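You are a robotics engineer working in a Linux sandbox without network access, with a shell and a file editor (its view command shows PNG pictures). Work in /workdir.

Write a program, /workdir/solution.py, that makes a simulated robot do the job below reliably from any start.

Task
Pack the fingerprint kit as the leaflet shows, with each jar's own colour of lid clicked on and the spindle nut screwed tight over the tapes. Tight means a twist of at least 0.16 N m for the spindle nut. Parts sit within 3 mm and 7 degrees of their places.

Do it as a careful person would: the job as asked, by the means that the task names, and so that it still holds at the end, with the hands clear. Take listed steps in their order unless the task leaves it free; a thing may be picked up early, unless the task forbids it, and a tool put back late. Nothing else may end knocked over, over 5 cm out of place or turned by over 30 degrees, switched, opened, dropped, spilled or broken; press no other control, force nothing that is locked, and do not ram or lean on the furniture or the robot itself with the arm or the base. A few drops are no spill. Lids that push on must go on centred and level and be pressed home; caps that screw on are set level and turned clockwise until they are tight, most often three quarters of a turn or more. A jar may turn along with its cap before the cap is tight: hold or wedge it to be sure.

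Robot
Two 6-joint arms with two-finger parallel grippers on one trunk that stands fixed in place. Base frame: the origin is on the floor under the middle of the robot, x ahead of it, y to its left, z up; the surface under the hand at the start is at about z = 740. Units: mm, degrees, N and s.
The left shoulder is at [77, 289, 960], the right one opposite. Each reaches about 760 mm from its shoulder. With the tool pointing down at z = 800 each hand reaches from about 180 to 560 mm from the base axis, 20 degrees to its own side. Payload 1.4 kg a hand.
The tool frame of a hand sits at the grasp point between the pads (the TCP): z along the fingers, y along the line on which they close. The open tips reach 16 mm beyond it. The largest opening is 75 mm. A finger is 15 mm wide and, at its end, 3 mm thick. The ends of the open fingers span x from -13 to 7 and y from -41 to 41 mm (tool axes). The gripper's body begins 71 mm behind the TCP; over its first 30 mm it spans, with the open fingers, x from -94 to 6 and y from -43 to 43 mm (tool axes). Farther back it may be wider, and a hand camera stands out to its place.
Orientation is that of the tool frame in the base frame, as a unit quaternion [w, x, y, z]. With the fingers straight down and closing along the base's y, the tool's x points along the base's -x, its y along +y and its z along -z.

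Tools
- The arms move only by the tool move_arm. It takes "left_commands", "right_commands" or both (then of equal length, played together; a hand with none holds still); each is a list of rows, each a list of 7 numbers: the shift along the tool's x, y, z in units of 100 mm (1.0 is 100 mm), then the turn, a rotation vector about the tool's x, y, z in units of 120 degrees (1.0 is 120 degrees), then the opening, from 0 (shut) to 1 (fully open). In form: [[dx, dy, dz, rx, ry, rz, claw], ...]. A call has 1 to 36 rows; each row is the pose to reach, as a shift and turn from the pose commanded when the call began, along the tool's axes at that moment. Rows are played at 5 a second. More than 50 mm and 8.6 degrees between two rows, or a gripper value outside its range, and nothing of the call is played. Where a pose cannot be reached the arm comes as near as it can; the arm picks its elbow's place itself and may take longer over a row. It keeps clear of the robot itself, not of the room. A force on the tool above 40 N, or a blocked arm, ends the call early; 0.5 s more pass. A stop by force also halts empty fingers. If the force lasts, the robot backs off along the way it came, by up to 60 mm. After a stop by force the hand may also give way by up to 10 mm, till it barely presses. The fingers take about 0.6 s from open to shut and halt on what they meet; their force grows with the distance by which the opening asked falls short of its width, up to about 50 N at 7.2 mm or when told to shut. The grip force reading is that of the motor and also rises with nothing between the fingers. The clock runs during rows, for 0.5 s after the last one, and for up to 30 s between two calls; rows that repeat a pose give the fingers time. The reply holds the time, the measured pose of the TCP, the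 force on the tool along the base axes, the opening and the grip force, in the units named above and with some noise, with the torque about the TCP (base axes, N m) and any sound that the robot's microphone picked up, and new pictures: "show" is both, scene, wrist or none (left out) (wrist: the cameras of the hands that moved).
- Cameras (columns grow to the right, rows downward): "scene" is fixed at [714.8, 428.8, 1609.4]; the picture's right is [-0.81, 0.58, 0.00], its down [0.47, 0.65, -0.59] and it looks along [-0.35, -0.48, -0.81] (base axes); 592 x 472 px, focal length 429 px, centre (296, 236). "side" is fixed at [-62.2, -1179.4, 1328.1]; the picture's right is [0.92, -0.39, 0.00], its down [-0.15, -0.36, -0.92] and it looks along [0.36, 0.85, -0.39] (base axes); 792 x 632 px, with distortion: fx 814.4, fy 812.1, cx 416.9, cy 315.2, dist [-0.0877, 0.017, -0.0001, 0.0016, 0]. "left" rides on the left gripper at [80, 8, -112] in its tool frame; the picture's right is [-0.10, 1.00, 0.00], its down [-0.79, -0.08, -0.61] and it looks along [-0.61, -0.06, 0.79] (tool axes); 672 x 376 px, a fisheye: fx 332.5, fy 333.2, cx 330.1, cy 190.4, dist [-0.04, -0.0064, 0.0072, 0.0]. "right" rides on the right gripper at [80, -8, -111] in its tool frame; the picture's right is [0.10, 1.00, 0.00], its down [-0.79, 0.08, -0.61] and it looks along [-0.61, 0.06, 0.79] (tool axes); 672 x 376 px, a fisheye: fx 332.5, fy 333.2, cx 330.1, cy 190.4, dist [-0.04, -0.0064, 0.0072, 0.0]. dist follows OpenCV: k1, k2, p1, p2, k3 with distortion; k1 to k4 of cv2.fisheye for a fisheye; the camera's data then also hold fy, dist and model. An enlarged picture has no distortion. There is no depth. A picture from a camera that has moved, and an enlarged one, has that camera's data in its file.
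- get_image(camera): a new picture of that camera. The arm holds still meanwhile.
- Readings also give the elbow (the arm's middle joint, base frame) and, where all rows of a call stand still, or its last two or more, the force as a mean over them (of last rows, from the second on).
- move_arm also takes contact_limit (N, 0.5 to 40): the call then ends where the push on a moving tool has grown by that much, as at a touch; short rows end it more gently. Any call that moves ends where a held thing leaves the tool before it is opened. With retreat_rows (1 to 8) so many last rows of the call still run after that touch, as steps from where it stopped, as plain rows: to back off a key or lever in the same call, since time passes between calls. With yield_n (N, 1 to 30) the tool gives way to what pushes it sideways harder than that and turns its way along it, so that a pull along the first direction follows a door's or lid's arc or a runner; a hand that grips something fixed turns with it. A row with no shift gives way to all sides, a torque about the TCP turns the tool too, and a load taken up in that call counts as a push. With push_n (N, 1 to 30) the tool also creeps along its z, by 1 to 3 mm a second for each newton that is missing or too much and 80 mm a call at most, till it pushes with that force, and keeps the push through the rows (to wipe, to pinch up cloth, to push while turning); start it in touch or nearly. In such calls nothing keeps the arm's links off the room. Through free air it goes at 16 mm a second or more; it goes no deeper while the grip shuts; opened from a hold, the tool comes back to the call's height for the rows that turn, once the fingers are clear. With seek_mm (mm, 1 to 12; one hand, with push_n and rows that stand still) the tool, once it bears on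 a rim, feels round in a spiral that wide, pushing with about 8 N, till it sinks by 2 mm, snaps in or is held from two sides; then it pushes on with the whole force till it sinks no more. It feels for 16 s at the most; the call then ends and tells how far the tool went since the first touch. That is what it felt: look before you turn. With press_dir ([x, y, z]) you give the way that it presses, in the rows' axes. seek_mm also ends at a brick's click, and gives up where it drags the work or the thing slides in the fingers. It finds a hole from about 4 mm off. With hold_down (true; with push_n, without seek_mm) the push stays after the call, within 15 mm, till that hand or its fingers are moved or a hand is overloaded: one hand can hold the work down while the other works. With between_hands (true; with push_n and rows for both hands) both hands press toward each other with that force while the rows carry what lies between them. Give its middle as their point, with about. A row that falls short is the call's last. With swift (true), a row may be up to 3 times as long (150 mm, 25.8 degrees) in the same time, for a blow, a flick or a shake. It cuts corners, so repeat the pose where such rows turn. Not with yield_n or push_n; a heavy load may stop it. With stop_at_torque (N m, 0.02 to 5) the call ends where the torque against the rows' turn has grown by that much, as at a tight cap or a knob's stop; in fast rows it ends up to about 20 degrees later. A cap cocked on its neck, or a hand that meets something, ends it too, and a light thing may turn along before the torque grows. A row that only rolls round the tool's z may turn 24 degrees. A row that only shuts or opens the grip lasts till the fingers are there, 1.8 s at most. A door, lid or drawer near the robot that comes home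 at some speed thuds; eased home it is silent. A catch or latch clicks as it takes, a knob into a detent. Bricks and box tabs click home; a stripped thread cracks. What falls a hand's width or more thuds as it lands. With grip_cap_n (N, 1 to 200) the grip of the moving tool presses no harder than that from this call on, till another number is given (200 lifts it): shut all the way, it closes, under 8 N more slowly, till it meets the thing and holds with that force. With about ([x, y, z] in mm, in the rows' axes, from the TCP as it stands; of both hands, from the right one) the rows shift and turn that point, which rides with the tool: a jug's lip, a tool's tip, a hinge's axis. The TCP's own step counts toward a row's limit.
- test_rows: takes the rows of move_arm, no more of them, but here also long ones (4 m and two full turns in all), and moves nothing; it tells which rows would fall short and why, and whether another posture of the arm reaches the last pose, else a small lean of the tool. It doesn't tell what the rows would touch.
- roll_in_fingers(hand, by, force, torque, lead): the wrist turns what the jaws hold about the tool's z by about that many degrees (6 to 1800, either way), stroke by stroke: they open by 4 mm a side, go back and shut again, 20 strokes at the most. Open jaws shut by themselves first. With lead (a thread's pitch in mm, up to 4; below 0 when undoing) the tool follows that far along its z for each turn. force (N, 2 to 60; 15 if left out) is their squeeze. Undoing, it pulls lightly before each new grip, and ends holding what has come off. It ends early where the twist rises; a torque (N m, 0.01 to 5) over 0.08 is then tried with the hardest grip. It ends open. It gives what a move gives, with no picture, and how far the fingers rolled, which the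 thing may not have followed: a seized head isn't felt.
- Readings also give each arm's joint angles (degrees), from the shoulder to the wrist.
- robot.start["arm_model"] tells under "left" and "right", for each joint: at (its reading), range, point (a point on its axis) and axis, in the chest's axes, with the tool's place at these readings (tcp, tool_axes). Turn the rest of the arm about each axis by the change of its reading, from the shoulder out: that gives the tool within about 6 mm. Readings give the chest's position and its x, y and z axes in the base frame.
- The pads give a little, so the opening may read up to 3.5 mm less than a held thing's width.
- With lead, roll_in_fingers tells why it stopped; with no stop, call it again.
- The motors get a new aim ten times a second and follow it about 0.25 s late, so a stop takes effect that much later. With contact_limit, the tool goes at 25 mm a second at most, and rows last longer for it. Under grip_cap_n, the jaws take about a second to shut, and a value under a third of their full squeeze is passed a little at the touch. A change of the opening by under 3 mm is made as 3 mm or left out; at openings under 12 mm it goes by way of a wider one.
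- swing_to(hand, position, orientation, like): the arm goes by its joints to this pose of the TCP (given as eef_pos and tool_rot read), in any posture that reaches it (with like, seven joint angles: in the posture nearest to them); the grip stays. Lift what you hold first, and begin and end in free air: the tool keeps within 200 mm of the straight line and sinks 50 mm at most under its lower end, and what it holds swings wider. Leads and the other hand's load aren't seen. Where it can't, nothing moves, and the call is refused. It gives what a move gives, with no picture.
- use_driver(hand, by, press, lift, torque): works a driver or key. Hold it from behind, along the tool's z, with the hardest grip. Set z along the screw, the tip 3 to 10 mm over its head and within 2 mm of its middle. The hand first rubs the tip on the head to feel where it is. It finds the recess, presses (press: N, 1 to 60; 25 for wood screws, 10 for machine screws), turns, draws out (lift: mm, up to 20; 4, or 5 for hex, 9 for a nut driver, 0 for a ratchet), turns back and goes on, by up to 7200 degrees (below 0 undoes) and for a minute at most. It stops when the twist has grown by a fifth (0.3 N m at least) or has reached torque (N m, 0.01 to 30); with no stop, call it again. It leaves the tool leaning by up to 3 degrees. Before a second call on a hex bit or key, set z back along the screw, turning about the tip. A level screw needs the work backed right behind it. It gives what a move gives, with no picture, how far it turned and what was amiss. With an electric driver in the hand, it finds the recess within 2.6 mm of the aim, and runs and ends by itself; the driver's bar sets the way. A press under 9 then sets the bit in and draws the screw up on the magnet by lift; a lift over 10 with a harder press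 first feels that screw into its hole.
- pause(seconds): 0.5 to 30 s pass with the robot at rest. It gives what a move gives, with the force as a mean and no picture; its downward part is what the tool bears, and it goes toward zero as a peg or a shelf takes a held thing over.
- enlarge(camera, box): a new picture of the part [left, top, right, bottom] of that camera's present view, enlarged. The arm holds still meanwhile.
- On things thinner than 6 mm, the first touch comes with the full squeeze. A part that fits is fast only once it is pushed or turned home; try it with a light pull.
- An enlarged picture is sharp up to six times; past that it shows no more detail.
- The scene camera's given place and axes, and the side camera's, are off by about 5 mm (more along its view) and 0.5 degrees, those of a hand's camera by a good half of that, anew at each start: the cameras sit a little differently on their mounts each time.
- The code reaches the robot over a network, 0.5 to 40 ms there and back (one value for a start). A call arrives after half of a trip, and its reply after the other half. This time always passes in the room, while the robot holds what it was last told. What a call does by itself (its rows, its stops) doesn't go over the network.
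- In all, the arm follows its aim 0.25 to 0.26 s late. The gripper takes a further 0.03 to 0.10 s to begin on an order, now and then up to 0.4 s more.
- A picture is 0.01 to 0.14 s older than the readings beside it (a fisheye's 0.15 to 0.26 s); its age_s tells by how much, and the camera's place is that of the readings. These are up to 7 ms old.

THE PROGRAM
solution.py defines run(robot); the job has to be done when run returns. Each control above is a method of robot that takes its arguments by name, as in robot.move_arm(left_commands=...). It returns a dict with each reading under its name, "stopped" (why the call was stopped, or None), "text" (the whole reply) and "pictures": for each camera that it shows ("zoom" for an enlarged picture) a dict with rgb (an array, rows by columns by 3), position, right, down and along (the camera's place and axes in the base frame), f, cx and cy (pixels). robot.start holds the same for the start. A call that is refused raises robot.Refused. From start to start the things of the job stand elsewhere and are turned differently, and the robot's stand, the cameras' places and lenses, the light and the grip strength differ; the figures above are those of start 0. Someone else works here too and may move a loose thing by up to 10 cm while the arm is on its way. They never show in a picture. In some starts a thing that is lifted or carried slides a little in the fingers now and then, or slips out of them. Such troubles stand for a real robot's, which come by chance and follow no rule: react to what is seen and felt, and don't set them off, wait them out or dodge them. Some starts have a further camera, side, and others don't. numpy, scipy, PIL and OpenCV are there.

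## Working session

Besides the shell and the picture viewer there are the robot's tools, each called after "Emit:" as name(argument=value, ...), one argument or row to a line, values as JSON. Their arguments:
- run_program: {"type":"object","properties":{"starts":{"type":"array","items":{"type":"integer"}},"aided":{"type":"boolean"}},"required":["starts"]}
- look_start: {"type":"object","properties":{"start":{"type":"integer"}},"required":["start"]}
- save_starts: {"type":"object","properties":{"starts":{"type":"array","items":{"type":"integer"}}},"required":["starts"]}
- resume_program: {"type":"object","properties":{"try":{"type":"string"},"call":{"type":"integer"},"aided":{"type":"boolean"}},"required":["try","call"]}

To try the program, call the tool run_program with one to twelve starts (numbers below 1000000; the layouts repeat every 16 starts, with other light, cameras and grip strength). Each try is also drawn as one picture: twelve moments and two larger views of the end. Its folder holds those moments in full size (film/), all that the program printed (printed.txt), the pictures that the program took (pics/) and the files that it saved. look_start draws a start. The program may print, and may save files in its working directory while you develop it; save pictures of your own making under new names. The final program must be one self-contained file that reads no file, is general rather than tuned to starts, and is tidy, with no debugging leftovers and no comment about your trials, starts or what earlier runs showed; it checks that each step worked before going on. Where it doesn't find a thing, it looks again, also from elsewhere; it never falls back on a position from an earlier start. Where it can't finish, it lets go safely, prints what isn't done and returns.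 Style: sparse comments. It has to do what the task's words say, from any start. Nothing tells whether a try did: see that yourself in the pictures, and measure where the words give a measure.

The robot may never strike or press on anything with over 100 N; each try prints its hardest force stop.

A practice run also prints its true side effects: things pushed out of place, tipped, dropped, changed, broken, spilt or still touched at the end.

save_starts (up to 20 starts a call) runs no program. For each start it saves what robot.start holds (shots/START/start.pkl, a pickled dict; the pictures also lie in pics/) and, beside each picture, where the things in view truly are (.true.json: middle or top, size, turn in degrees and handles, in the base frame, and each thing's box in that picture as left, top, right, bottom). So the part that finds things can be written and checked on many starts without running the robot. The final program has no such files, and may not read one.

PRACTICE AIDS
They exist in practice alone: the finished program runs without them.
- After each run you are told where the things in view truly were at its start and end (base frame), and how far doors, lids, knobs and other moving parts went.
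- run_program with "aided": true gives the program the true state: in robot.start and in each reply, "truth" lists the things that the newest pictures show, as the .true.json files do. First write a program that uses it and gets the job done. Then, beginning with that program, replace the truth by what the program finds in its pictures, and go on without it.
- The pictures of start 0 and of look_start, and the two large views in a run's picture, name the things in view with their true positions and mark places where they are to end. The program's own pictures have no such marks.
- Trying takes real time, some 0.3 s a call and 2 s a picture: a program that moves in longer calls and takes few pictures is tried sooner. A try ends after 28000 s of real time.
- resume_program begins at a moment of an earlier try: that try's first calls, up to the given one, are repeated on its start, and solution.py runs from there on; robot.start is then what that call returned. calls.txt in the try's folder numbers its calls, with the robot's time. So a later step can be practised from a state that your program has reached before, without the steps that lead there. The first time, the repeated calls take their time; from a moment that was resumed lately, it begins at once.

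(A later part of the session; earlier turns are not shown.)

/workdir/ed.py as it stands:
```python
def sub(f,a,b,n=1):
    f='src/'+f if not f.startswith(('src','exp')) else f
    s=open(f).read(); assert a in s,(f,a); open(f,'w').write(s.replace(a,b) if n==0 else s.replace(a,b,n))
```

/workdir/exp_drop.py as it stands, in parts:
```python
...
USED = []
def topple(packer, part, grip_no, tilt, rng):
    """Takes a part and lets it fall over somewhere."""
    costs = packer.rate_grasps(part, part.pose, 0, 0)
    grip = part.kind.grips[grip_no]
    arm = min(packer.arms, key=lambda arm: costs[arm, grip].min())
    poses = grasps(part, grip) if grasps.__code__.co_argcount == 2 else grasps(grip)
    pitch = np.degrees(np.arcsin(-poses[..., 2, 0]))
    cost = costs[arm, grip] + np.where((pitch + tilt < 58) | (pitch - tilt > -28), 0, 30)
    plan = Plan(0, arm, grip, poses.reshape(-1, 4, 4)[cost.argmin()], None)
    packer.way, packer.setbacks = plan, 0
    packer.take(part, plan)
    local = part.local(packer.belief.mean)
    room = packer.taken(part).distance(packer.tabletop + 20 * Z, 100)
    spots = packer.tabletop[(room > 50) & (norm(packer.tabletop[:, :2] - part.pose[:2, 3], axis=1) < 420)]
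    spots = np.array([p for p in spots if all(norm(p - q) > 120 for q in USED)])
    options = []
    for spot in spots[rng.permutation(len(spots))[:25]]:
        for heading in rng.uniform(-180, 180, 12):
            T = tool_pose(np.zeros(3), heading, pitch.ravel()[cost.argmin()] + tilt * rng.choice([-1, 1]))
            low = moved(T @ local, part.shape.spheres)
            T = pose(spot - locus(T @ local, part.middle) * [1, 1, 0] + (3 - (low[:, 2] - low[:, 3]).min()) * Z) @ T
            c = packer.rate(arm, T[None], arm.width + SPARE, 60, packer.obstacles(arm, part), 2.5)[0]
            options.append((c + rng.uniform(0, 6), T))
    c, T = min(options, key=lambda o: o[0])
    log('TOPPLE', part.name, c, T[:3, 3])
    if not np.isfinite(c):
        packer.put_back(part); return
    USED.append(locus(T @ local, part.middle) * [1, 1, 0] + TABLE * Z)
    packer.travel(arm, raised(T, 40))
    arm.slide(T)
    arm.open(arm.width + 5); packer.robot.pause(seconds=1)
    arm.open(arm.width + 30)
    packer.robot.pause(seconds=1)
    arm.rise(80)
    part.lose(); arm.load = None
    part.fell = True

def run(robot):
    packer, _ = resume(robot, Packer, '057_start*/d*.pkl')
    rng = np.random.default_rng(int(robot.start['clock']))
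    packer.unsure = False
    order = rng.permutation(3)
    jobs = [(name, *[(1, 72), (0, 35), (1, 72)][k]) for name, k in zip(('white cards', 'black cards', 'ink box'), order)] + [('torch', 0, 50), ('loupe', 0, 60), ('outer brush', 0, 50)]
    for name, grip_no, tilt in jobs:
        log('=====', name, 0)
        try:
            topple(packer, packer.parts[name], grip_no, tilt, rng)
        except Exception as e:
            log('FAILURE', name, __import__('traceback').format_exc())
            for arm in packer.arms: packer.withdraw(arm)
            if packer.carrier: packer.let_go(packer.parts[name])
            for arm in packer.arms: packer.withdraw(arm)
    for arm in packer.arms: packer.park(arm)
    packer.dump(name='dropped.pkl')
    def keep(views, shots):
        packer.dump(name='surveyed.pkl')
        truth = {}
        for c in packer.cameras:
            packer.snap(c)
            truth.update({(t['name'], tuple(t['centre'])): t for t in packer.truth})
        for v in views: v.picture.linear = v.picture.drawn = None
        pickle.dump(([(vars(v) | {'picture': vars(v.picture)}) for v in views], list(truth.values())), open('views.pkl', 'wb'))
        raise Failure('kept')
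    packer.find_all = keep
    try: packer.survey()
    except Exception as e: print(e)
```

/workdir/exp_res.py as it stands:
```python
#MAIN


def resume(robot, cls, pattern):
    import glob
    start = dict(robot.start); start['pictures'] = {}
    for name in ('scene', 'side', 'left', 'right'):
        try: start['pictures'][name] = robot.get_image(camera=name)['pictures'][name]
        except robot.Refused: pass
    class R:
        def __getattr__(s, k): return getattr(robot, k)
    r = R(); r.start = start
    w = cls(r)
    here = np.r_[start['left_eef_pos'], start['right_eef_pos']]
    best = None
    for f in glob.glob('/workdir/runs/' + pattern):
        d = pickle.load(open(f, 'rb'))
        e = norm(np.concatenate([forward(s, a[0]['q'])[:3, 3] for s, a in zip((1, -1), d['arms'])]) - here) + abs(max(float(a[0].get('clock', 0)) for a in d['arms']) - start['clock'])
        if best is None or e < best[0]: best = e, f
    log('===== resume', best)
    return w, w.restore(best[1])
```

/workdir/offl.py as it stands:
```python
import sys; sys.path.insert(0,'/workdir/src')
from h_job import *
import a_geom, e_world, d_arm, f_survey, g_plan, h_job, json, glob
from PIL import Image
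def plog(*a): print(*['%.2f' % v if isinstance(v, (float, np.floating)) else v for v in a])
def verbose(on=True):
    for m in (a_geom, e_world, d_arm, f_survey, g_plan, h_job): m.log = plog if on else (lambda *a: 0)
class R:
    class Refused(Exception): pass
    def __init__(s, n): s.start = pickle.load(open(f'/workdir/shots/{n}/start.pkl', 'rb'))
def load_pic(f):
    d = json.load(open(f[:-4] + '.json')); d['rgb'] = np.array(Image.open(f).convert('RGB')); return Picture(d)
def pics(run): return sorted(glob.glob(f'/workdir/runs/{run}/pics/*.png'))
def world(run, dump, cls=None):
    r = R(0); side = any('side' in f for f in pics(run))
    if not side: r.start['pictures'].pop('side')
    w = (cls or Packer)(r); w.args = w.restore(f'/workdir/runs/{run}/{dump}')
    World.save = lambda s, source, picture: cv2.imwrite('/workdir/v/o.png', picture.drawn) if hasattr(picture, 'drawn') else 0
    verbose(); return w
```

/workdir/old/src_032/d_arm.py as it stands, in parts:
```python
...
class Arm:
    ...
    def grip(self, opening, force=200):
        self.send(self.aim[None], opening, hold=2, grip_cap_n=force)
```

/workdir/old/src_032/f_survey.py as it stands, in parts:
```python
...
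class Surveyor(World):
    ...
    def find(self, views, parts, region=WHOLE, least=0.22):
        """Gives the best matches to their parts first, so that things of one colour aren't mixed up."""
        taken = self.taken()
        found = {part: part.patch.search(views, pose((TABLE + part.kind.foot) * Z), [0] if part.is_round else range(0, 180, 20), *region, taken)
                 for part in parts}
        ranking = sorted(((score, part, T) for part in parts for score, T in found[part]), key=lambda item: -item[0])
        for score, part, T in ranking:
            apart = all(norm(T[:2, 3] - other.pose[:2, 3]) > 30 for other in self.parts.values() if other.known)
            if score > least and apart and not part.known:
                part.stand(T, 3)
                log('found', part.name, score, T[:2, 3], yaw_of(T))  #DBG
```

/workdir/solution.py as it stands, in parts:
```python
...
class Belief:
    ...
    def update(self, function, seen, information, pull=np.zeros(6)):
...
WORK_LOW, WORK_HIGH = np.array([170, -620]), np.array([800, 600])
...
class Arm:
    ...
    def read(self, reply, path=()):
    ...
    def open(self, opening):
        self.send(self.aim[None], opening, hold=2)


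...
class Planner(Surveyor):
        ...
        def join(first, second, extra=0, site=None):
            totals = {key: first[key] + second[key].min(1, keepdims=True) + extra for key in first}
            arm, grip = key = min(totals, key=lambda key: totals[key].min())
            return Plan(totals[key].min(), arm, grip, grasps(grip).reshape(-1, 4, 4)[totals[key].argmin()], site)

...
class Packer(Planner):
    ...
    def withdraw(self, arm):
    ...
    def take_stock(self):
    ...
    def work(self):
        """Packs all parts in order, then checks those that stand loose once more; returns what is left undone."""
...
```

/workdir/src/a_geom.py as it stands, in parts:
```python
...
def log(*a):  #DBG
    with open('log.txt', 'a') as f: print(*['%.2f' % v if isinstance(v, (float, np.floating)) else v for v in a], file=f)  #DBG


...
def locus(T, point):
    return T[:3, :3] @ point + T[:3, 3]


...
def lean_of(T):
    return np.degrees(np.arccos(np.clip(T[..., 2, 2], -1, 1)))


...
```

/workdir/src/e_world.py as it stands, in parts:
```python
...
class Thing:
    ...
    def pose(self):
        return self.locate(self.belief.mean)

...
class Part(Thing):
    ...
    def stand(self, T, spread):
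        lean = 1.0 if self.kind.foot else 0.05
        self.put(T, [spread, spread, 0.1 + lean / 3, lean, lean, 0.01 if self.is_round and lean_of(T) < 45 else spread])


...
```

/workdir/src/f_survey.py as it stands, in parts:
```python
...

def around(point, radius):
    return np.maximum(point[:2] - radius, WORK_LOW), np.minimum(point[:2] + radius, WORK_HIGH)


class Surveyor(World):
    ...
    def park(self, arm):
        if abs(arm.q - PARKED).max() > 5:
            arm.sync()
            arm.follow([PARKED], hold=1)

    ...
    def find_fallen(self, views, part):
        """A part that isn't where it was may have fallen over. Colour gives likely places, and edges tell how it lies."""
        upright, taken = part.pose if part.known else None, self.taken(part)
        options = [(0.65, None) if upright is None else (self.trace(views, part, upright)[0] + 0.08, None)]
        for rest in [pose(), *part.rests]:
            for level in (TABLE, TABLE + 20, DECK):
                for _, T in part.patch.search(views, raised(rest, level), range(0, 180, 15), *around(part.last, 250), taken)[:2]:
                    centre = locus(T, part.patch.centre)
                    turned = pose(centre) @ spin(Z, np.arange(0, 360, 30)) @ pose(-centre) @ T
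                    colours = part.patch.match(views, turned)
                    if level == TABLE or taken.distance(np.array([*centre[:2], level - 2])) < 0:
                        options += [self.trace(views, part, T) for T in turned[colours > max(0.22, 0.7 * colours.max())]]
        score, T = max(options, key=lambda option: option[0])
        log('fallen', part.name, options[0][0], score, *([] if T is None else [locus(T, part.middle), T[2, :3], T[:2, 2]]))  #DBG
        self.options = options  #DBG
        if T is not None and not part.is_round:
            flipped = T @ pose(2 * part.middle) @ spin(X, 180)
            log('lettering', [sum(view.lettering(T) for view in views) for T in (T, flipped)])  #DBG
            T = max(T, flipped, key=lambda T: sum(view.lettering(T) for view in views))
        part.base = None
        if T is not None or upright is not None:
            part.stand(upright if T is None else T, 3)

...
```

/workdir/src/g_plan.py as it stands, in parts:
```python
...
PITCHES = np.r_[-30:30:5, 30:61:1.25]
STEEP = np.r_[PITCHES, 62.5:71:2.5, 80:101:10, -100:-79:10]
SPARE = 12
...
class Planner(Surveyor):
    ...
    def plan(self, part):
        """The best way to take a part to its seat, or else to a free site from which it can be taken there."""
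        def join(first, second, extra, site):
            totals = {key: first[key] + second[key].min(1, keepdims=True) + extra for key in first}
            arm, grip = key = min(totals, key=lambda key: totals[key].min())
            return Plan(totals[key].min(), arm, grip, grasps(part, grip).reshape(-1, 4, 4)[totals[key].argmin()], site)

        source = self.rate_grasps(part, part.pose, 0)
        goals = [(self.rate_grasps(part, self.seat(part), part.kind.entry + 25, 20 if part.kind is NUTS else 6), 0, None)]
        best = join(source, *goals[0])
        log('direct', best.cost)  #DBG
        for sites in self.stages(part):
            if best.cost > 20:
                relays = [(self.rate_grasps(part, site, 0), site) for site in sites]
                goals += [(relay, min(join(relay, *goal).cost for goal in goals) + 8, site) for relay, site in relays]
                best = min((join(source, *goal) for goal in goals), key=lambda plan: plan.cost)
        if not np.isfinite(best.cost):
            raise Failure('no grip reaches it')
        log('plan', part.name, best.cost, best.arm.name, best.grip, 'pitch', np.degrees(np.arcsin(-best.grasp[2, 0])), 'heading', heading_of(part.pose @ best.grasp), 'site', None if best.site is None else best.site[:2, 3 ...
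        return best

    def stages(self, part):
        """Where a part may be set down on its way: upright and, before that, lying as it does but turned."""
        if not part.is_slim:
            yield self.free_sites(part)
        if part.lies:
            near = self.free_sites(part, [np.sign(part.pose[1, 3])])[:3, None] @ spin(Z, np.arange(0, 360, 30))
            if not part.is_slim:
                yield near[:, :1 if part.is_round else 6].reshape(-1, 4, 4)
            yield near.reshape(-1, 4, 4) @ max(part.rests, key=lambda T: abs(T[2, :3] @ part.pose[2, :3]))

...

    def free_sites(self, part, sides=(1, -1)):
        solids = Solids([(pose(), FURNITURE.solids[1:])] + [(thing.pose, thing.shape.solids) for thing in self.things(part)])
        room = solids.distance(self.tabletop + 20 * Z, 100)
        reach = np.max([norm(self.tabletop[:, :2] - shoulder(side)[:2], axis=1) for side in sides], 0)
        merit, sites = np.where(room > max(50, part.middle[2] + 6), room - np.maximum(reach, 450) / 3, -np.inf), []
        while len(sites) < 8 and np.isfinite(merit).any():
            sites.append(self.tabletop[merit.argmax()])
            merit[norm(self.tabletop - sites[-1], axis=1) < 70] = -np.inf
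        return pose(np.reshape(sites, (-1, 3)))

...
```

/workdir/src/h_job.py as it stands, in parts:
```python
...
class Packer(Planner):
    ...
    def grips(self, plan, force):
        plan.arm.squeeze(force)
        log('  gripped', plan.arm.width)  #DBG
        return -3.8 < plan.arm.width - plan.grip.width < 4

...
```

```bash
cd /workdir && python3 - <<'EOF'
from ed import sub
sub('g_plan.py','''self.free_sites(part, [np.sign(part.pose[1, 3])])[:3, None]''','''self.free_sites(part, [np.sign(part.pose[1, 3])], 330)[:4, None]''')
sub('g_plan.py','''    def free_sites(self, part, sides=(1, -1)):''','''    def free_sites(self, part, sides=(1, -1), handy=450):''')
sub('g_plan.py','''room - np.maximum(reach, 450) / 3''','''room - np.maximum(reach, handy) / 3''')
EOF
OMP_NUM_THREADS=1 OPENBLAS_NUM_THREADS=1 timeout 570 python3 t68.py
```

```text
059_start193
   black cards [ 631. -291.  781.] [0. 0. 1.] [(20, 'r', 16, 30, None)] 0
   ink box [ 629. -197.  781.] [0. 0. 1.] [(21, 'r', 16, 31, None)] 1
   torch [ 367. -225.  753.] [-0.9 -0.4  0. ] [(29, 'r', 28.8, -100, ('lying', [370.0, -150.0])), (17, 'l', 28.8, 54, None)] 31
   loupe [ 410. -321.  759.] [-1.   0.2  0. ] [(26, 'r', 35, -100, ('lying', [430.0, -330.0])), (13, 'r', 35, 60, None)] 35
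   outer brush [603. 211. 749.] [-1.   0.2  0. ] [(34, 'l', 24, -80, ('lying', [280.0, 390.0])), (18, 'l', 24, 56, None)] 18
060_start191
   white cards [ 405. -264.  748.] [-1. -0.  0.] ['no grip reaches it'] 7
   black cards [ 261. -436.  748.] [ 0.6 -0.8 -0. ] [(25, 'r', 56, 59, None)] 7
   ink box [ 410. -301.  768.] [-1.  -0.1  0. ] [(66, 'r', 16, -100, ('lying', [280.0, -330.0])), (45, 'r', 16, 56, ('upright', [280.0, -330.0])), (5, 'r', 56, -15, None)] 15
   torch [ 342. -424.  753.] [-0.6  0.8  0. ] [(32, 'r', 28.8, -100, ('lying', [310.0, -330.0])), (18, 'r', 28.8, 63, None)] 27
   loupe [ 506. -293.  762.] [0. 0. 1.] [(3, 'r', 35, -5, None)] 2
   outer brush [546. 450. 749.] [-0.9 -0.4  0. ] [(32, 'l', 24, -80, ('lying', [280.0, 210.0])), (17, 'l', 24, 56, None)] 20
061_start194
   white cards [ 376. -435.  748.] [ 0.9 -0.4  0. ] ['no grip reaches it'] 8
   black cards [ 404. -381.  748.] [ 1.  -0.3  0. ] ['no grip reaches it'] 8
   ink box [ 352. -350.  748.] [ 0.7 -0.7 -0. ] ['no grip reaches it'] 8
   torch unknown
   loupe [ 365. -408.  762.] [0. 0. 1.] [(5, 'r', 35, -10, None)] 1
   outer brush [433. 307. 749.] [0.2 1.  0. ] [(17, 'l', 24, 59, None)] 1
062_start197
   white cards [ 314. -291.  748.] [0.4 0.9 0. ] [(57, 'r', 56, -100, ('lying', [280.0, 30.0])), (30, 'l', 56, 68, None)] 17
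   black cards [ 348. -179.  768.] [ 1.   0.2 -0. ] [(43, 'r', 16, 63, None)] 9
   ink box [ 345. -418.  768.] [1.  0.1 0. ] [(46, 'r', 16, 60, ('upright', [280.0, 30.0])), (21, 'l', 16, 30, None)] 9
   torch [332. 127. 753.] [-1.   0.2  0. ] [(20, 'r', 28.8, 70, None)] 1
   loupe [ 625. -269.  759.] [-0.9  0.5  0. ] [(31, 'r', 35, -80, ('lying', [280.0, 30.0])), (11, 'l', 35, 56, None)] 29
   outer brush [310. 339. 749.] [-0.1  1.   0. ] [(18, 'l', 24, 56, None)] 1
063_start199
   white cards [ 331. -447.  748.] [-0.3 -1.   0. ] [(33, 'r', 56, 59, ('upright', [310.0, 240.0])), (6, 'l', 56, 10, None)] 9
   black cards [ 567. -210.  748.] [-1.  -0.1  0. ] ['no grip reaches it'] 9
   ink box [ 255. -173.  768.] [0.7 0.7 0. ] [(45, 'l', 16, 90, ('lying', [310.0, 240.0])), (22, 'l', 16, 53, None)] 16
   torch [ 257. -416.  753.] [1.  0.2 0. ] [(33, 'r', 28.8, 68, None)] 30
   loupe [ 563. -415.  759.] [-1.   0.3  0. ] [(37, 'r', 35, -80, ('lying', [640.0, -420.0])), (17, 'r', 35, 59, None)] 29
   outer brush [514. -84. 749.] [-0.8  0.6  0. ] [(44, 'r', 24, -90, ('lying', [250.0, 180.0])), (20, 'l', 24, 80, None)] 22
064_start192
   white cards [ 418. -183.  768.] [-0.9 -0.3  0. ] [(49, 'r', 16, -100, ('lying', [340.0, -270.0])), (28, 'r', 16, 60, None)] 19
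   black cards [ 479. -445.  748.] [-0.9  0.3  0. ] [(69, 'r', 56, -80, ('lying', [340.0, -270.0])), (36, 'r', 56, 65, ('upright', [520.0, -180.0])), (5, 'r', 56, 10, None)] 18
   torch [ 216. -240.  753.] [ 1. -0.  0.] [(17, 'r', 28.8, 53, None)] 2
   loupe [ 513. -286.  759.] [-0.7  0.7  0. ] [(28, 'r', 35, -80, ('lying', [310.0, 210.0])), (10, 'l', 35, 58, None)] 34
   outer brush [222. 355. 749.] [ 0.5 -0.9  0. ] [(18, 'l', 24, 56, None)] 2
```

```bash
cd /workdir && python3 - <<'EOF'
from ed import sub
sub('f_survey.py','''def around(point, radius):
    return np.maximum(point[:2] - radius, WORK_LOW), np.minimum(point[:2] + radius, WORK_HIGH)
''','''def around(points, radius):
    points = np.atleast_2d(points)[:, :2]
    return np.maximum(points.min(0) - radius, WORK_LOW), np.minimum(points.max(0) + radius, WORK_HIGH)
''')
sub('f_survey.py','''        for rest in [pose(), *part.rests]:
''','''        region = around([part.last, part.last if part.origin is None else part.origin[:3, 3]], 200)
        for rest in [pose(), *part.rests]:
''')
sub('f_survey.py','''*around(part.last, 250), taken)''','''*region, taken)''')
s=open('exp_drop.py').read()
s=s[:s.index('def run(robot):')]
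s=s.replace("USED.append(","0 and USED.append(").replace("norm(packer.tabletop[:, :2] - part.pose[:2, 3], axis=1) < 420","norm(packer.tabletop[:, :2] - part.pose[:2, 3], axis=1) < 300").replace("room > 50","room > 75")
s+='''def run(robot):
    packer, _ = resume(robot, Packer, '057_start*/d*.pkl')
    rng = np.random.default_rng(int(robot.start['clock']) + 1)
    packer.unsure = False
    order = rng.permutation(3)
    jobs = {name: [(1, 72), (0, 35), (1, 72)][k] for name, k in zip(('white cards', 'black cards', 'ink box'), order)}
    jobs.update({'torch': (0, 50), 'loupe': (0, 60), 'inner brush': (0, 50), 'wand': (0, 50)})
    attempt = packer.attempt
    def hooked(step, part, tries):
        if step == packer.pack and part.name in jobs:
            try:
                if packer.unsure: packer.take_stock()
                topple(packer, part, *jobs.pop(part.name), rng)
            except Exception as e:
                log('FAILURE (topple)', part.name, __import__('traceback').format_exc())
            packer.unsure = True
        return attempt(step, part, tries if step != packer.pack else 6)
    packer.attempt = hooked
    undone = packer.work()
    for arm in packer.arms:
        packer.withdraw(arm); packer.park(arm)
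    print('Not done: ' + ', '.join(undone) if undone else 'The kit is packed.')
'''
open('exp_fall.py','w').write(s)
EOF
./mk.sh src/[a-h]*.py exp_res.py exp_fall.py && python3 -c "import ast;ast.parse(open('solution.py').read())" && cat mk.sh pt.sh st.py; ls runs | tail -22
```

```text
#!/bin/bash
# mk.sh [-f] files... : concatenates into solution.py; -f strips the #DBG lines
python3 - "$@" <<'P'
import sys
files=sys.argv[1:];final=files[0]=='-f';out=''
for f in files[final:]:
    s=open(f).read()
    if '#MAIN\n' in s: s=s.split('#MAIN\n',1)[1]
    out+=s
if final: out=''.join(l for l in out.splitlines(True) if '#DBG' not in l)
compile(out,'solution.py','exec')
open('solution.py','w').write(out)
P
#!/bin/bash
# pt.sh run_start 'part' [-v] : the log of one part
f=runs/$1/log.txt
if [ "$3" = -v ]; then
awk -v p="===== $2" -v n="$2" 'index($0,"=====")==1{on=index($0,p)==1} on && (substr($0,1,6)!="      " || index($0,n) || index($0," caddy "))' $f | grep -v "REPLY {.truth\|joints allow\|REPLY {.stops so\|^direct" | cut -c1-140
else awk -v p="===== $2" 'index($0,"=====")==1{on=index($0,p)==1} on' $f | grep -v "REPLY {.truth\|joints allow\|^      \|REPLY {'stops so\|^direct\|^   shot\|^found\|travel" | cut -c1-150; fi
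import sys,re,glob
# st.py run : one line per part and start
for d in sorted(glob.glob('runs/%s_start*'%sys.argv[1]),key=lambda s:int(s.split('start')[1])):
    if len(sys.argv)>2 and d.split('start')[1] not in sys.argv[2:]: continue
    print('##',d[5:]);cur=None;out=[]
    for l in open(d+'/log.txt'):
        if l.startswith('====='):
            cur=[' '.join(l.split()[1:-1])];out.append(cur)
        elif cur is None: continue
        elif l.startswith('plan'):
            m=re.search(r'([\d.]+) (left|right) Grip\(width=([\d.]+).*pitch (-?\d+)',l);cur.append('%s%s/%.0f%s%s'%(m[2][0].upper(),m[4],float(m[1]),'e' if m[3]=='56' else '','' if 'site None' in l else '>'))
        elif l.startswith('  RIM'): cur.append('RIM')
        elif 'NOT SEEN' in l: cur.append('ns')
        elif 'since the first touch' in l: cur.append('seek')
        elif l.startswith('FAILURE'): cur.append('F(%s)'%l.split(cur[0])[-1].strip()[:24])
        elif l.startswith('strokes'): cur.append('strokes '+' '.join(l.split()[i] for i in (2,4,-1)))
        elif 'snap' in l and 'REPLY' in l: cur.append('snap')
        elif 'REPLY' in l and 'stopped' not in l and 'heard' not in l: pass
        elif 'REPLY' in l: cur.append('<%s>'%re.sub(r'stopped in row \d+ \(\w+ hand\): ','',l.split("': '")[1])[:26] if "': '" in l else '<?>')
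    for c in out:
        r=[]
        for x in c[1:]:
            if r and r[-1][0]==x: r[-1][1]+=1
            else: r.append([x,1])
        s=' '.join(x+('*%d'%n if n>1 else '') for x,n in r)
        if len(r)>1+('lid' in c[0]) or '-a' in sys.argv: print('  ',c[0]+':',s[:330])
057_start197
057_start198
057_start199
057_start200
058_start201
058_start202
058_start203
058_start204
058_start205
058_start206
058_start207
058_start208
058_start209
058_start210
058_start211
058_start212
059_start193
060_start191
061_start194
062_start197
063_start199
064_start192
```

Emit:
resume_program(
  try="057_start193",
  call=195,
)

```text
start 193: the program ran to its end; ended at 2707 s after 1195 calls; force stops 0; side effects: none; picture: runs/065_start193/film.png
truly, at the start (base frame, mm): kit caddy middle [485.0, 30.0, 788.0], turned -174.0 degrees; powder jar middle [376.0, 467.0, 763.0], turned 107.0 degrees; powder jar middle [466.0, 210.0, 763.0], turned 123.0 degrees; powder jar middle [324.0, 242.0, 763.0], turned -171.0 degrees; powder brush middle [546.0, 406.0, 813.0], turned -94.0 degrees; powder brush middle [539.0, 302.0, 813.0], turned -94.0 degrees; magnetic wand middle [542.0, 354.0, 797.0], turned -94.0 degrees; card pack middle [633.0, -242.0, 781.0], turned -86.0 degrees; card pack middle [636.0, -290.0, 781.0], turned -86.0 degrees; ink box middle [630.0, -194.0, 781.0], turned -86.0 degrees; ultraviolet torch middle [445.0, -321.0, 783.0], turned 72.0 degrees; brass loupe middle [473.0, -152.0, 762.0], turned -148.0 degrees; lifting tape roll middle [517.0, -280.0, 752.0], turned 11.0 degrees; lifting tape roll middle [296.0, -235.0, 752.0], turned 72.0 degrees; jar lid middle [700.0, 296.0, 747.0], turned 161.0 degrees; jar lid middle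 [405.0, 326.0, 747.0], turned 49.0 degrees
truly, at the end (base frame, mm): kit caddy middle [485.0, 30.0, 788.0], turned -174.0 degrees; powder jar middle [606.0, 83.0, 775.0], turned 47.0 degrees; powder jar middle [541.0, 77.0, 775.0], turned 8.0 degrees; powder jar middle [476.0, 69.0, 775.0], turned 88.0 degrees; powder brush middle [629.0, 3.0, 819.0], turned -132.0 degrees; powder brush middle [670.0, 391.0, 749.0], turned 77.0 degrees; magnetic wand middle [545.0, -5.0, 803.0], turned 134.0 degrees; card pack middle [415.0, 63.0, 785.0], turned 6.0 degrees; card pack middle [378.0, 59.0, 785.0], turned 6.0 degrees; ink box middle [340.0, 55.0, 785.0], turned 6.0 degrees; ultraviolet torch middle [494.0, -11.0, 795.0], turned -43.0 degrees; brass loupe middle [436.0, -17.0, 774.0], turned 25.0 degrees; lifting tape roll middle [366.0, -23.0, 810.0], turned 112.0 degrees; lifting tape roll middle [366.0, -22.0, 786.0], turned 36.0 degrees; jar lid middle [606.0, 83.0, 796.0], turned 120.0 degrees; jar lid middle [541.0, 77.0, 796.0], turned 13.0 degrees
inner brush: no grip reaches it
inner brush: no grip reaches it
inner brush: no grip reaches it
inner brush: no grip reaches it
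inner brush: no grip reaches it
inner brush: no grip reaches it
Not done: inner brush
```

```bash
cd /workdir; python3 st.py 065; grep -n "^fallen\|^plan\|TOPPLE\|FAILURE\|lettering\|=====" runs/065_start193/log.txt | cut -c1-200
```

```text
## 065_start193
   ink box: F(Traceback (most recent c) R31/20
   spindle nut: R-5/7 <the torque grew by the amo> strokes left 5.00 192.00 <the torque grew by the amo>*2
   torch: R-80/31> R60/17
   loupe: R-80/28> R56/15
   wand: L-80/42> L58/19
1:===== resume (np.float64(1.713291310694589), '/workdir/runs/057_start193/d069.pkl')
2:===== black jar 0.62
13:===== white jar 0.95
25:===== red jar 1.32
37:===== black lid 1.69
47:===== white lid 1.96
59:===== red lid 2.31
69:===== white cards 2.63
109:TOPPLE white cards 6.94 [ 353.88 -137.72  794.92]
306:fallen white cards 1.13 1.39 [ 363.46 -145.21  768.  ] [0. 1. 0.] [-0.8  0.6]
307:lettering [np.float64(0.38894001103117093), np.float64(0.025552992880867993)]
407:plan white cards 26.55 right Grip(width=16, tips=42, heading=90) pitch 50.00 heading 142.91 site None q [ 54.86  37.95 125.44  18.76 127.93 -85.35]
464:===== black cards 42.49
496:TOPPLE black cards 2.88 [ 351.03 -346.26  794.4 ]
693:fallen black cards 0.95 1.38 [ 344.14 -334.07  768.  ] [0. 1. 0.] [-0.56  0.83]
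694:lettering [np.float64(0.05927052354245372), np.float64(0.20876980262386166)]
794:plan black cards 22.40 right Grip(width=16, tips=42, heading=90) pitch 51.25 heading -55.65 site None q [-24.14  61.02  77.95  75.26  70.54  28.48]
840:===== ink box 88.08
842:FAILURE (topple) ink box Traceback (most recent call last):
1167:plan ink box 20.39 right Grip(width=16, tips=42, heading=90) pitch 31.25 heading 3.85 site None q [10.65 58.56 59.54 30.97 92.14  8.03]
1221:===== lower tape 104.83
1223:plan lower tape 7.72 right Grip(width=54, tips=5, heading=None) pitch -5.00 heading 36.00 site None q [ 18.35  28.91 125.61  30.83  89.86 -15.21]
1266:===== upper tape 108.39
1268:plan upper tape 5.04 right Grip(width=54, tips=5, heading=None) pitch -5.00 heading -60.00 site None q [-4.45 62.73 60.56 59.78 84.56 57.87]
1314:===== spindle nut 113.97
1316:plan spindle nut 7.46 right Grip(width=36, tips=4, heading=None) pitch -5.00 heading -84.00 site None q [ 7.96 62.63 61.15 56.29 83.46 94.25]
1498:===== torch 128.59
1516:TOPPLE torch 6.53 [ 341.87 -240.36  805.99]
1720:fallen torch 0.49 1.09 [ 375.19 -238.91  753.4 ] [-1.    0.    0.03] [-1. -0.]
1821:plan torch 30.82 right Grip(width=28.8, tips=64, heading=None) pitch -80.00 heading -0.02 site [ 370.   -317.03] q [ 8.55 43.82 99.59 49.03 86.67 10.52]
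1854:plan torch 17.28 right Grip(width=28.8, tips=64, heading=None) pitch 60.00 heading -91.57 site None q [-33.19  54.4   88.65  62.71  71.19  60.13]
1907:===== loupe 185.60
1925:TOPPLE loupe 8.48 [ 412.13 -328.6   784.59]
2101:fallen loupe 0.65 0.88 [ 413.19 -339.87  759.  ] [-1.  0.  0.] [-1.   -0.07]
2202:plan loupe 28.31 right Grip(width=35, tips=29, heading=None) pitch -80.00 heading 4.09 site [ 359.   -280.95] q [-5.22 49.88 85.56 54.96 90.37 -7.03]
2236:plan loupe 14.52 right Grip(width=35, tips=29, heading=None) pitch 56.25 heading -59.76 site None q [-19.46  57.87  83.52  66.62  67.59  37.88]
2292:===== outer brush 251.73
2294:plan outer brush 19.33 left Grip(width=24, tips=112, heading=None) pitch 47.50 heading 14.67 site None q [-11.02  20.59 116.79  -9.08  92.48   2.55]
2365:===== inner brush 257.23
2398:TOPPLE inner brush 6.41 [625.62 389.33 829.12]
2604:fallen inner brush 0.65 0.96 [665.23 390.65 749.2 ] [-1.    0.    0.05] [-1.   -0.04]
2708:FAILURE inner brush no grip reaches it 
3015:FAILURE inner brush no grip reaches it 
3307:FAILURE inner brush no grip reaches it 
3622:FAILURE inner brush no grip reaches it 
3931:FAILURE inner brush no grip reaches it 
4224:FAILURE inner brush no grip reaches it 
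4225:===== wand 499.09
4565:TOPPLE wand 7.64 [370.19 315.36 809.59]
4761:fallen wand 0.65 1.01 [391.95 302.62 747.2 ] [-1.    0.    0.02] [-0.89  0.46]
4866:plan wand 42.07 left Grip(width=15.8, tips=80, heading=None) pitch -80.00 heading -26.10 site [280.   339.01] q [  1.77  41.7  104.77  41.33  93.6  -23.11]
4927:plan wand 19.26 left Grip(width=15.8, tips=80, heading=None) pitch 58.75 heading 89.32 site None q [-51.24  44.43 110.63  46.53  71.97  36.11]
5005:===== white cards 592.74
5031:===== black cards 593.71
5051:===== ink box 594.47
5070:===== torch 595.13
5093:===== loupe 595.99
5118:===== outer brush 596.89
5132:===== inner brush 597.89
5133:===== wand 597.89
```

View /workdir/runs/065_start193/film.png

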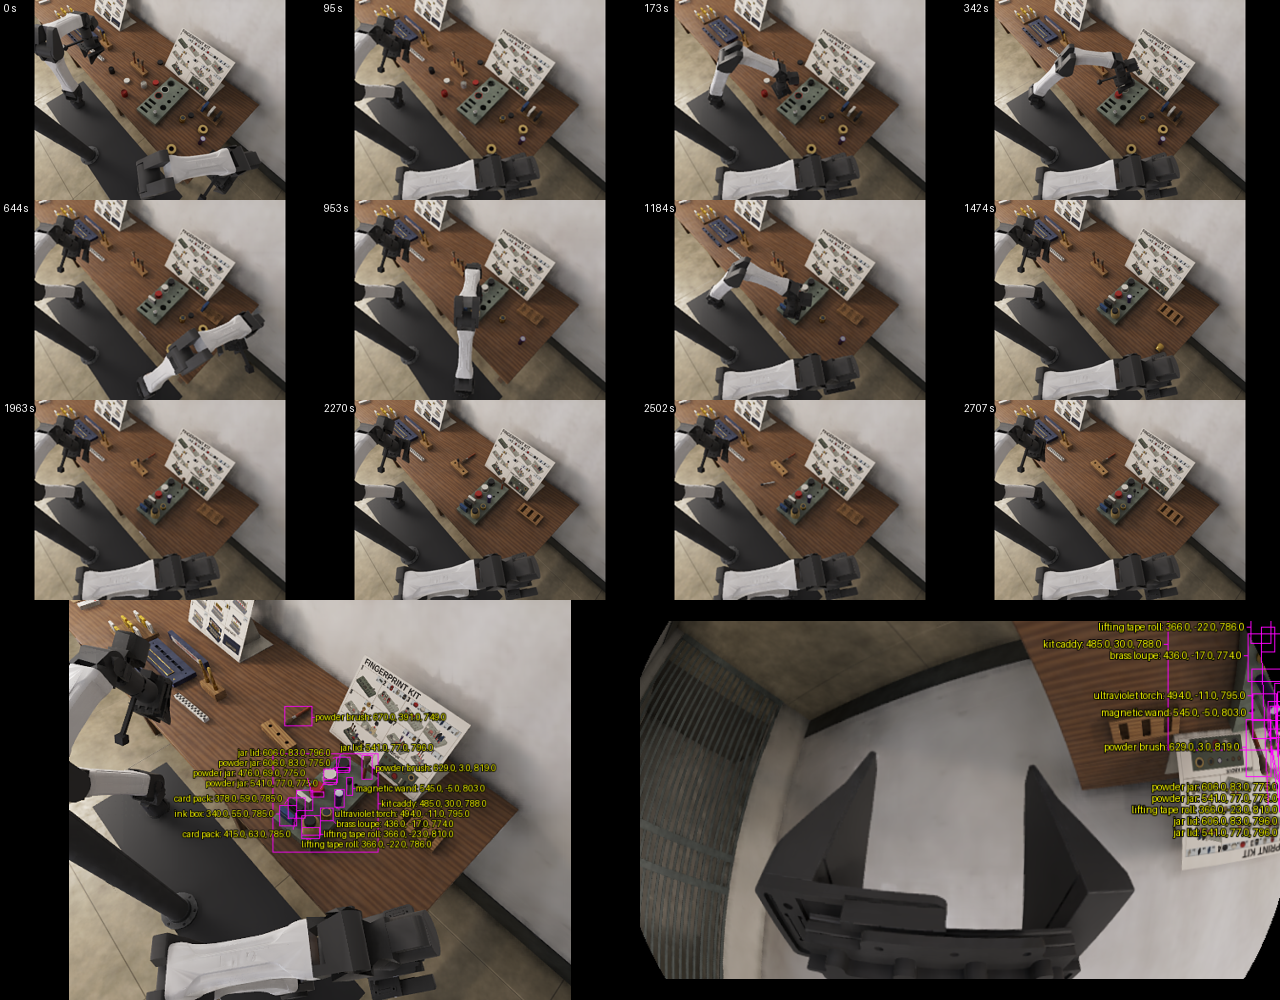

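```bash
cd /workdir && sed -n 840,856p runs/065_start193/log.txt | cut -c1-200; ./pt.sh 065_start193 'white cards' | tail -32;  ./pt.sh 065_start193 'loupe' | tail -42
```

```text
===== ink box 88.08
  travel right [ 201.13 -404.79 1047.7 ] via 0.00 0.00 866.82 800.00 2.00 [1. 1. 1.]
FAILURE (topple) ink box Traceback (most recent call last):
  File "solution.py", line 2013, in hooked
    topple(packer, part, *jobs.pop(part.name), rng)
    ~~~~~~^^^^^^^^^^^^^^^^^^^^^^^^^^^^^^^^^^^^^^^^^
  File "solution.py", line 1973, in topple
    packer.take(part, plan)
    ~~~~~~~~~~~^^^^^^^^^^^^
  File "solution.py", line 1609, in take
    self.reach_for(part, plan)
    ~~~~~~~~~~~~~~^^^^^^^^^^^^
  File "solution.py", line 1592, in reach_for
    self.travel(arm, target(lift), min(OPEN, plan.grip.width + SPARE))
    ~~~~~~~~~~~^^^^^^^^^^^^^^^^^^^^^^^^^^^^^^^^^^^^^^^^^^^^^^^^^^^^^^^
  File "solution.py", line 1544, in travel
    raise Failure('the way there is blocked')
===== white cards 2.63
    DOUBT white cards right share [0.83] [0.82] merit 6.88 15.87 [-0.43  1.69 -0.11 -0.02  0.09 -1.17]
    DOUBT white cards right+scene+side share [0.8 0.  1. ] [0.86 0.   1.  ] merit 36.30 42.04 [-0.66  1.06 -0.35 -0.05  0.3  -1.19]
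    lower [-1.28 -0.07 -1.58] dq [-0.19  2.45  0.74 -2.9   0.86  0.65] err [ 0.06  0.05 -0.41  0.24  0.16  0.11]
    lower [-0.87 -0.62 -0.12] dq [ 0.07  3.58  1.82 -5.45  0.    0.  ] err [ 0.    0.16 -0.35  0.22 -0.08 -0.02]
  off [ 0.73 -0.56 -0.56  0.04 -0.    0.11]
  gripped 15.50
  in hand [ 0.56 -0.32  0.09  0.83 -0.33 -0.1 ] 15.50
TOPPLE white cards 6.94 [ 353.88 -137.72  794.92]
gone ['white cards']
fallen white cards 1.13 1.39 [ 363.46 -145.21  768.  ] [0. 1. 0.] [-0.8  0.6]
lettering [np.float64(0.38894001103117093), np.float64(0.025552992880867993)]
plan white cards 26.55 right Grip(width=16, tips=42, heading=90) pitch 50.00 heading 142.91 site None q [ 54.86  37.95 125.44  18.76 127.93 -85.35]
    lower [0.55 0.1  0.48] dq [-0.01  3.07  0.66 -4.32  0.    0.  ] err [ 0.07 -0.13  0.22 -0.24 -0.09  0.15]
    lower [-0.58 -0.44 -0.84] dq [ 0.1   6.55  0.52 -6.98  0.    0.  ] err [-0.03 -0.17 -0.06  0.09  0.02 -0.1 ]
  off [-0.62  0.68  0.53 -0.11 -0.38 -0.23]
  gripped 15.50
  in hand [-0.23  1.16 -0.58  0.73  0.18 -0.28] 15.50
  bring 96.24 [ 33.83  43.09  94.32  12.52  44.65 -47.77]
    DOUBT white cards right share [0.93] [0.98] merit 15.77 19.96 [ 0.15 -0.25 -0.88  1.37 -0.04  0.  ]
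    DOUBT white cards right+scene+side share [0.92 0.82 0.95] [0.91 0.82 1.  ] merit 43.01 51.76 [ 0.16 -0.59  0.04 -0.89 -0.08  0.05]
  align [-1.71  1.85 46.68] 0.33 +- [0.05 0.07 0.06 0.14 0.08 0.08] force [-0.5 -0.3  3.1] cams 3
    lower [-1.09 -1.24 -0.35] dq [ 0.42  1.09  1.08 -2.22  0.    0.  ] err [ 0.09  0.22 -0.52  0.36 -0.   -0.66]
  align [ 0.53  2.14 34.23] 0.65 +- [0.07 0.21 0.08 0.19 0.08 0.08] force [ 0.7 -0.6  2.3] cams 1
    lower [-0.53 -1.32 -0.95] dq [-0.32  1.32  0.43 -1.95 -0.79  0.  ] err [ 0.04 -0.07  0.06 -0.31 -0.15  0.02]
    lower [-0.92 -0.81 -0.67] dq [-0.28  0.71  1.09 -2.24  0.    0.  ] err [ 0.03 -0.26  0.52 -0.86 -0.03  0.04]
  crept 7 24.33 [0.29 0.84 4.01] force 1.80
  seated white cards [ 0.65  0.23 -0.05] 0.30 caddy [482.83  29.42 774.01]
===== white cards 592.74
  seated white cards [0.67 0.33 0.1 ] 0.17 caddy [482.66  28.88 774.11]
===== loupe 185.60
    lower [3.08 1.02 0.04] dq [ 0.15  1.34  2.18 -3.64  0.    0.  ] err [-0.02 -0.    0.16  0.55 -0.04  0.24]
    lower [2.8  1.37 0.14] dq [ 0.07  1.83  2.43 -3.69  0.    0.  ] err [-0.04  0.33 -0.43  1.01 -0.07  0.04]
    lower [2.3  1.21 0.02] dq [ 0.16  0.75  0.78 -1.68  0.    0.  ] err [ 0.   -0.01  0.15  0.41  0.08  0.01]
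    lower [ 1.22  0.51 -1.09] dq [ 0.14  0.89  0.68 -1.51  0.    0.  ] err [-0.07 -0.32  0.37  0.06 -0.07  0.03]
  off [-1.14 -0.78  1.    0.15 -0.03 -0.24]
  gripped 35.60
  in hand [-0.66 -1.06  1.32 -0.14 -0.07 -0.24] 35.60
TOPPLE loupe 8.48 [ 412.13 -328.6   784.59]
gone ['loupe']
fallen loupe 0.65 0.88 [ 413.19 -339.87  759.  ] [-1.  0.  0.] [-1.   -0.07]
plan loupe 28.31 right Grip(width=35, tips=29, heading=None) pitch -80.00 heading 4.09 site [ 359.   -280.95] q [-5.22 49.88 85.56 54.96 90.37 -7.03]
    lower [ 0.93 -0.72 -0.42] dq [-0.56  2.48  0.74 -2.86  0.    0.  ] err [-0.02  0.29 -0.45  0.7  -0.07  0.41]
    DOUBT loupe right share [0.68] [0.71] merit 9.12 11.47 [ 0.09 -0.35 -0.72 -0.49 -0.   -0.01]
    DOUBT loupe right+scene+side share [0.68 0.   0.77] [0.71 0.   0.74] merit 26.40 26.64 [ 0.09 -0.35 -0.72 -0.49 -0.   -0.01]
    lower [ 1.   -0.43 -1.59] dq [ 0.42  3.17  0.61 -3.2   0.    0.  ] err [ 0.03 -0.08 -0.13  0.56 -0.07  0.03]
  off [-1.17 -0.49  1.4   0.08 -0.29  0.33]
  gripped 36.70
  in hand [-2.04 -0.09  2.54 -0.12 -0.56 -0.29] 36.70
  bring 119.88 [  12.97   32.68  119.61   36.64  101.05 -105.05]
plan loupe 14.52 right Grip(width=35, tips=29, heading=None) pitch 56.25 heading -59.76 site None q [-19.46  57.87  83.52  66.62  67.59  37.88]
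    lower [0.4  0.41 0.36] dq [ 0.45  2.4   0.71 -3.57  0.    0.  ] err [ 0.07  0.01 -0.02  0.01  0.25 -0.18]
    lower [-0.45  0.47  0.55] dq [-0.29  3.38  0.12 -3.38  0.    0.  ] err [-0.05  0.04 -0.03 -0.13 -0.01 -0.03]
  off [ 0.8  -0.15 -0.11  0.01  0.19  0.29]
  gripped 35.30
  in hand [ 0.03 -0.3   0.24 -0.73 -0.75  0.1 ] 35.30
  bring 83.94 [ 23.2   38.36 111.68  -5.57  41.59 -42.45]
  align [-0.35  2.36 46.79] 0.82 +- [0.37 0.12 0.09 0.13 0.32 0.7 ] force [-0.3  0.   2. ] cams 1
    lower [ 0.35 -1.47 -1.42] dq [-0.32  1.93  0.68 -2.83 -1.09  0.  ] err [-0.01  0.01 -0.18  0.1  -0.56  0.03]
  align [-0.38  1.56 34.01] 0.39 +- [0.35 0.11 0.08 0.12 0.32 0.71] force [-0.5  1.   2.1] cams 1
    lower [-2.61  0.84  0.01] dq [ 0.47  1.25  0.58 -2.11  0.    0.  ] err [-0.13  0.05  0.04 -0.53  0.22  0.01]
    lower [-1.71 -0.45 -0.74] dq [ 0.19  1.17  0.69 -2.52  0.    0.  ] err [-0.04 -0.03  0.07 -0.5   0.04 -0.04]
    lower [-1.57 -0.48 -1.34] dq [-0.01  1.3   0.51 -2.34  0.    0.  ] err [-0.05 -0.18  0.25 -0.66 -0.01 -0.04]
    lower [-1.01 -0.07 -1.13] dq [ 0.02  1.19  0.7  -2.57  0.    0.  ] err [-0.04 -0.16  0.08 -0.23  0.05 -0.06]
  crept 7 23.87 [ 0.76 -0.07  4.23] force 2.10
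  seated loupe [ 0.75 -0.06 -0.09] 0.25 caddy [483.02  29.31 774.07]
===== loupe 595.99
  seated loupe [0.54 0.19 0.1 ] 0.22 caddy [482.68  28.9  774.11]
```

```bash
cd /workdir && python3 - <<'EOF'
from ed import sub
sub('g_plan.py','''STEEP = np.r_[PITCHES, 62.5:71:2.5, 80:101:10, -100:-79:10]''','''STEEP = np.r_[PITCHES, 62.5:71:2.5, 80:111:10, -110:-59:10]''')
sub('g_plan.py','''                goals += [(relay, min(join(relay, *goal).cost for goal in goals) + 8, site) for relay, site in relays]
''','''                for _ in range(1 + part.lies):
                    goals += [(relay, min(join(relay, *goal).cost for goal in goals) + 8, site) for relay, site in relays]
''')
EOF
cat > t70.py <<'EOF'
from offl import *
import os
d=sorted(glob.glob('/workdir/runs/065_start193/d*.pkl'));
for f in d:
    w=world('065_start193',os.path.basename(f));verbose(False)
    part=w.parts['inner brush']
    if part.known and part.lies: break
for hop in range(4):
    t=time.time();pl=w.plan(part)
    print(round(pl.cost),pl.arm.name[0],pl.grip.width,round(np.degrees(np.arctan2(-pl.grasp[2,0],-pl.grasp[2,2]))),None if pl.site is None else ('lying' if lean_of(pl.site)>45 else 'upright',locus(pl.site,part.middle)[:2].round().tolist(),pl.site[:2,2]),time.time()-t)
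    if pl.site is None: break
    part.stand(pl.site,2)
EOF
python3 t70.py; OMP_NUM_THREADS=1 OPENBLAS_NUM_THREADS=1 timeout 500 python3 t68.py
```

```text
41 l 24 -60 ('lying', [340.0, 450.0], array([-0.5 ,  0.87])) 25.615401029586792
18 l 24 56 None 1.2060761451721191
059_start193
   black cards [ 631. -291.  781.] [0. 0. 1.] [(20, 'r', 16, 30, None)] 0
   ink box [ 629. -197.  781.] [0. 0. 1.] [(21, 'r', 16, 31, None)] 1
   torch [ 367. -225.  753.] [-0.9 -0.4  0. ] [(18, 'r', 28.8, -60, None)] 2
   loupe [ 410. -321.  759.] [-1.   0.2  0. ] [(26, 'r', 35, -110, ('lying', [430.0, -330.0])), (13, 'r', 35, 60, None)] 47
   outer brush [603. 211. 749.] [-1.   0.2  0. ] [(34, 'l', 24, -80, ('lying', [280.0, 390.0])), (18, 'l', 24, 56, None)] 26
060_start191
   white cards [ 405. -264.  748.] [-1. -0.  0.] ['no grip reaches it'] 11
   black cards [ 261. -436.  748.] [ 0.6 -0.8 -0. ] [(25, 'r', 56, 59, None)] 11
   ink box [ 410. -301.  768.] [-1.  -0.1  0. ] [(66, 'r', 16, -100, ('lying', [280.0, -330.0])), (45, 'r', 16, 56, ('upright', [280.0, -330.0])), (5, 'r', 56, -15, None)] 23
   torch [ 342. -424.  753.] [-0.6  0.8  0. ] [(32, 'r', 28.8, -100, ('lying', [310.0, -330.0])), (18, 'r', 28.8, 63, None)] 38
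   loupe [ 506. -293.  762.] [0. 0. 1.] [(3, 'r', 35, -5, None)] 2
   outer brush [546. 450. 749.] [-0.9 -0.4  0. ] [(16, 'l', 24, -60, None)] 2
061_start194
   white cards [ 376. -435.  748.] [ 0.9 -0.4  0. ] ['no grip reaches it'] 12
   black cards [ 404. -381.  748.] [ 1.  -0.3  0. ] ['no grip reaches it'] 12
   ink box [ 352. -350.  748.] [ 0.7 -0.7 -0. ] [(73, 'r', 56, 110, ('lying', [280.0, -30.0])), (32, 'r', 56, 59, ('upright', [280.0, -30.0])), (4, 'r', 56, -15, None)] 23
   torch unknown
   loupe [ 365. -408.  762.] [0. 0. 1.] [(5, 'r', 35, -10, None)] 2
   outer brush [433. 307. 749.] [0.2 1.  0. ] [(17, 'l', 24, 59, None)] 1
062_start197
   white cards [ 314. -291.  748.] [0.4 0.9 0. ] [(57, 'r', 56, -100, ('lying', [280.0, 30.0])), (30, 'l', 56, 68, None)] 24
   black cards [ 348. -179.  768.] [ 1.   0.2 -0. ] [(43, 'r', 16, 63, None)] 11
   ink box [ 345. -418.  768.] [1.  0.1 0. ] [(46, 'r', 16, 60, ('upright', [280.0, 30.0])), (21, 'l', 16, 30, None)] 12
   torch [332. 127. 753.] [-1.   0.2  0. ] [(20, 'r', 28.8, 70, None)] 1
   loupe [ 625. -269.  759.] [-0.9  0.5  0. ] [(27, 'r', 35, -70, ('lying', [280.0, 30.0])), (11, 'l', 35, 56, None)] 35
   outer brush [310. 339. 749.] [-0.1  1.   0. ] [(18, 'l', 24, 56, None)] 1
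063_start199
   white cards [ 331. -447.  748.] [-0.3 -1.   0. ] [(33, 'r', 56, 59, ('upright', [310.0, 240.0])), (6, 'l', 56, 10, None)] 12
   black cards [ 567. -210.  748.] [-1.  -0.1  0. ] [(70, 'r', 56, -60, ('lying', [310.0, 240.0])), (22, 'l', 56, 60, None)] 22
   ink box [ 255. -173.  768.] [0.7 0.7 0. ] [(45, 'l', 16, 90, ('lying', [310.0, 240.0])), (22, 'l', 16, 53, None)] 22
   torch [ 257. -416.  753.] [1.  0.2 0. ] [(33, 'r', 28.8, 68, None)] 37
   loupe [ 563. -415.  759.] [-1.   0.3  0. ] [(37, 'r', 35, -80, ('lying', [640.0, -420.0])), (17, 'r', 35, 59, None)] 41
   outer brush [514. -84. 749.] [-0.8  0.6  0. ] [(38, 'r', 24, -90, ('lying', [250.0, 180.0])), (13, 'r', 24, -60, None)] 33
064_start192
   white cards [ 418. -183.  768.] [-0.9 -0.3  0. ] [(35, 'r', 16, -60, None)] 12
   black cards [ 479. -445.  748.] [-0.9  0.3  0. ] [(69, 'r', 56, -80, ('lying', [340.0, -270.0])), (36, 'r', 56, 65, ('upright', [520.0, -180.0])), (5, 'r', 56, 10, None)] 24
   torch [ 216. -240.  753.] [ 1. -0.  0.] [(17, 'r', 28.8, 53, None)] 2
   loupe [ 513. -286.  759.] [-0.7  0.7  0. ] [(27, 'r', 35, -70, ('lying', [310.0, 210.0])), (10, 'l', 35, 58, None)] 47
   outer brush [222. 355. 749.] [ 0.5 -0.9  0. ] [(18, 'l', 24, 56, None)] 2
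```

```bash
cd /workdir && python3 - <<'EOF'
from ed import sub
sub('exp_fall.py','''    grip = part.kind.grips[grip_no]
''','''    grip = part.kind.grips[grip_no]
    if not any(np.isfinite(costs[arm, grip].min()) for arm in packer.arms): grip, tilt = part.kind.grips[1], 72
''')
EOF
./mk.sh src/[a-h]*.py exp_res.py exp_fall.py
```

```text
(no output)
```

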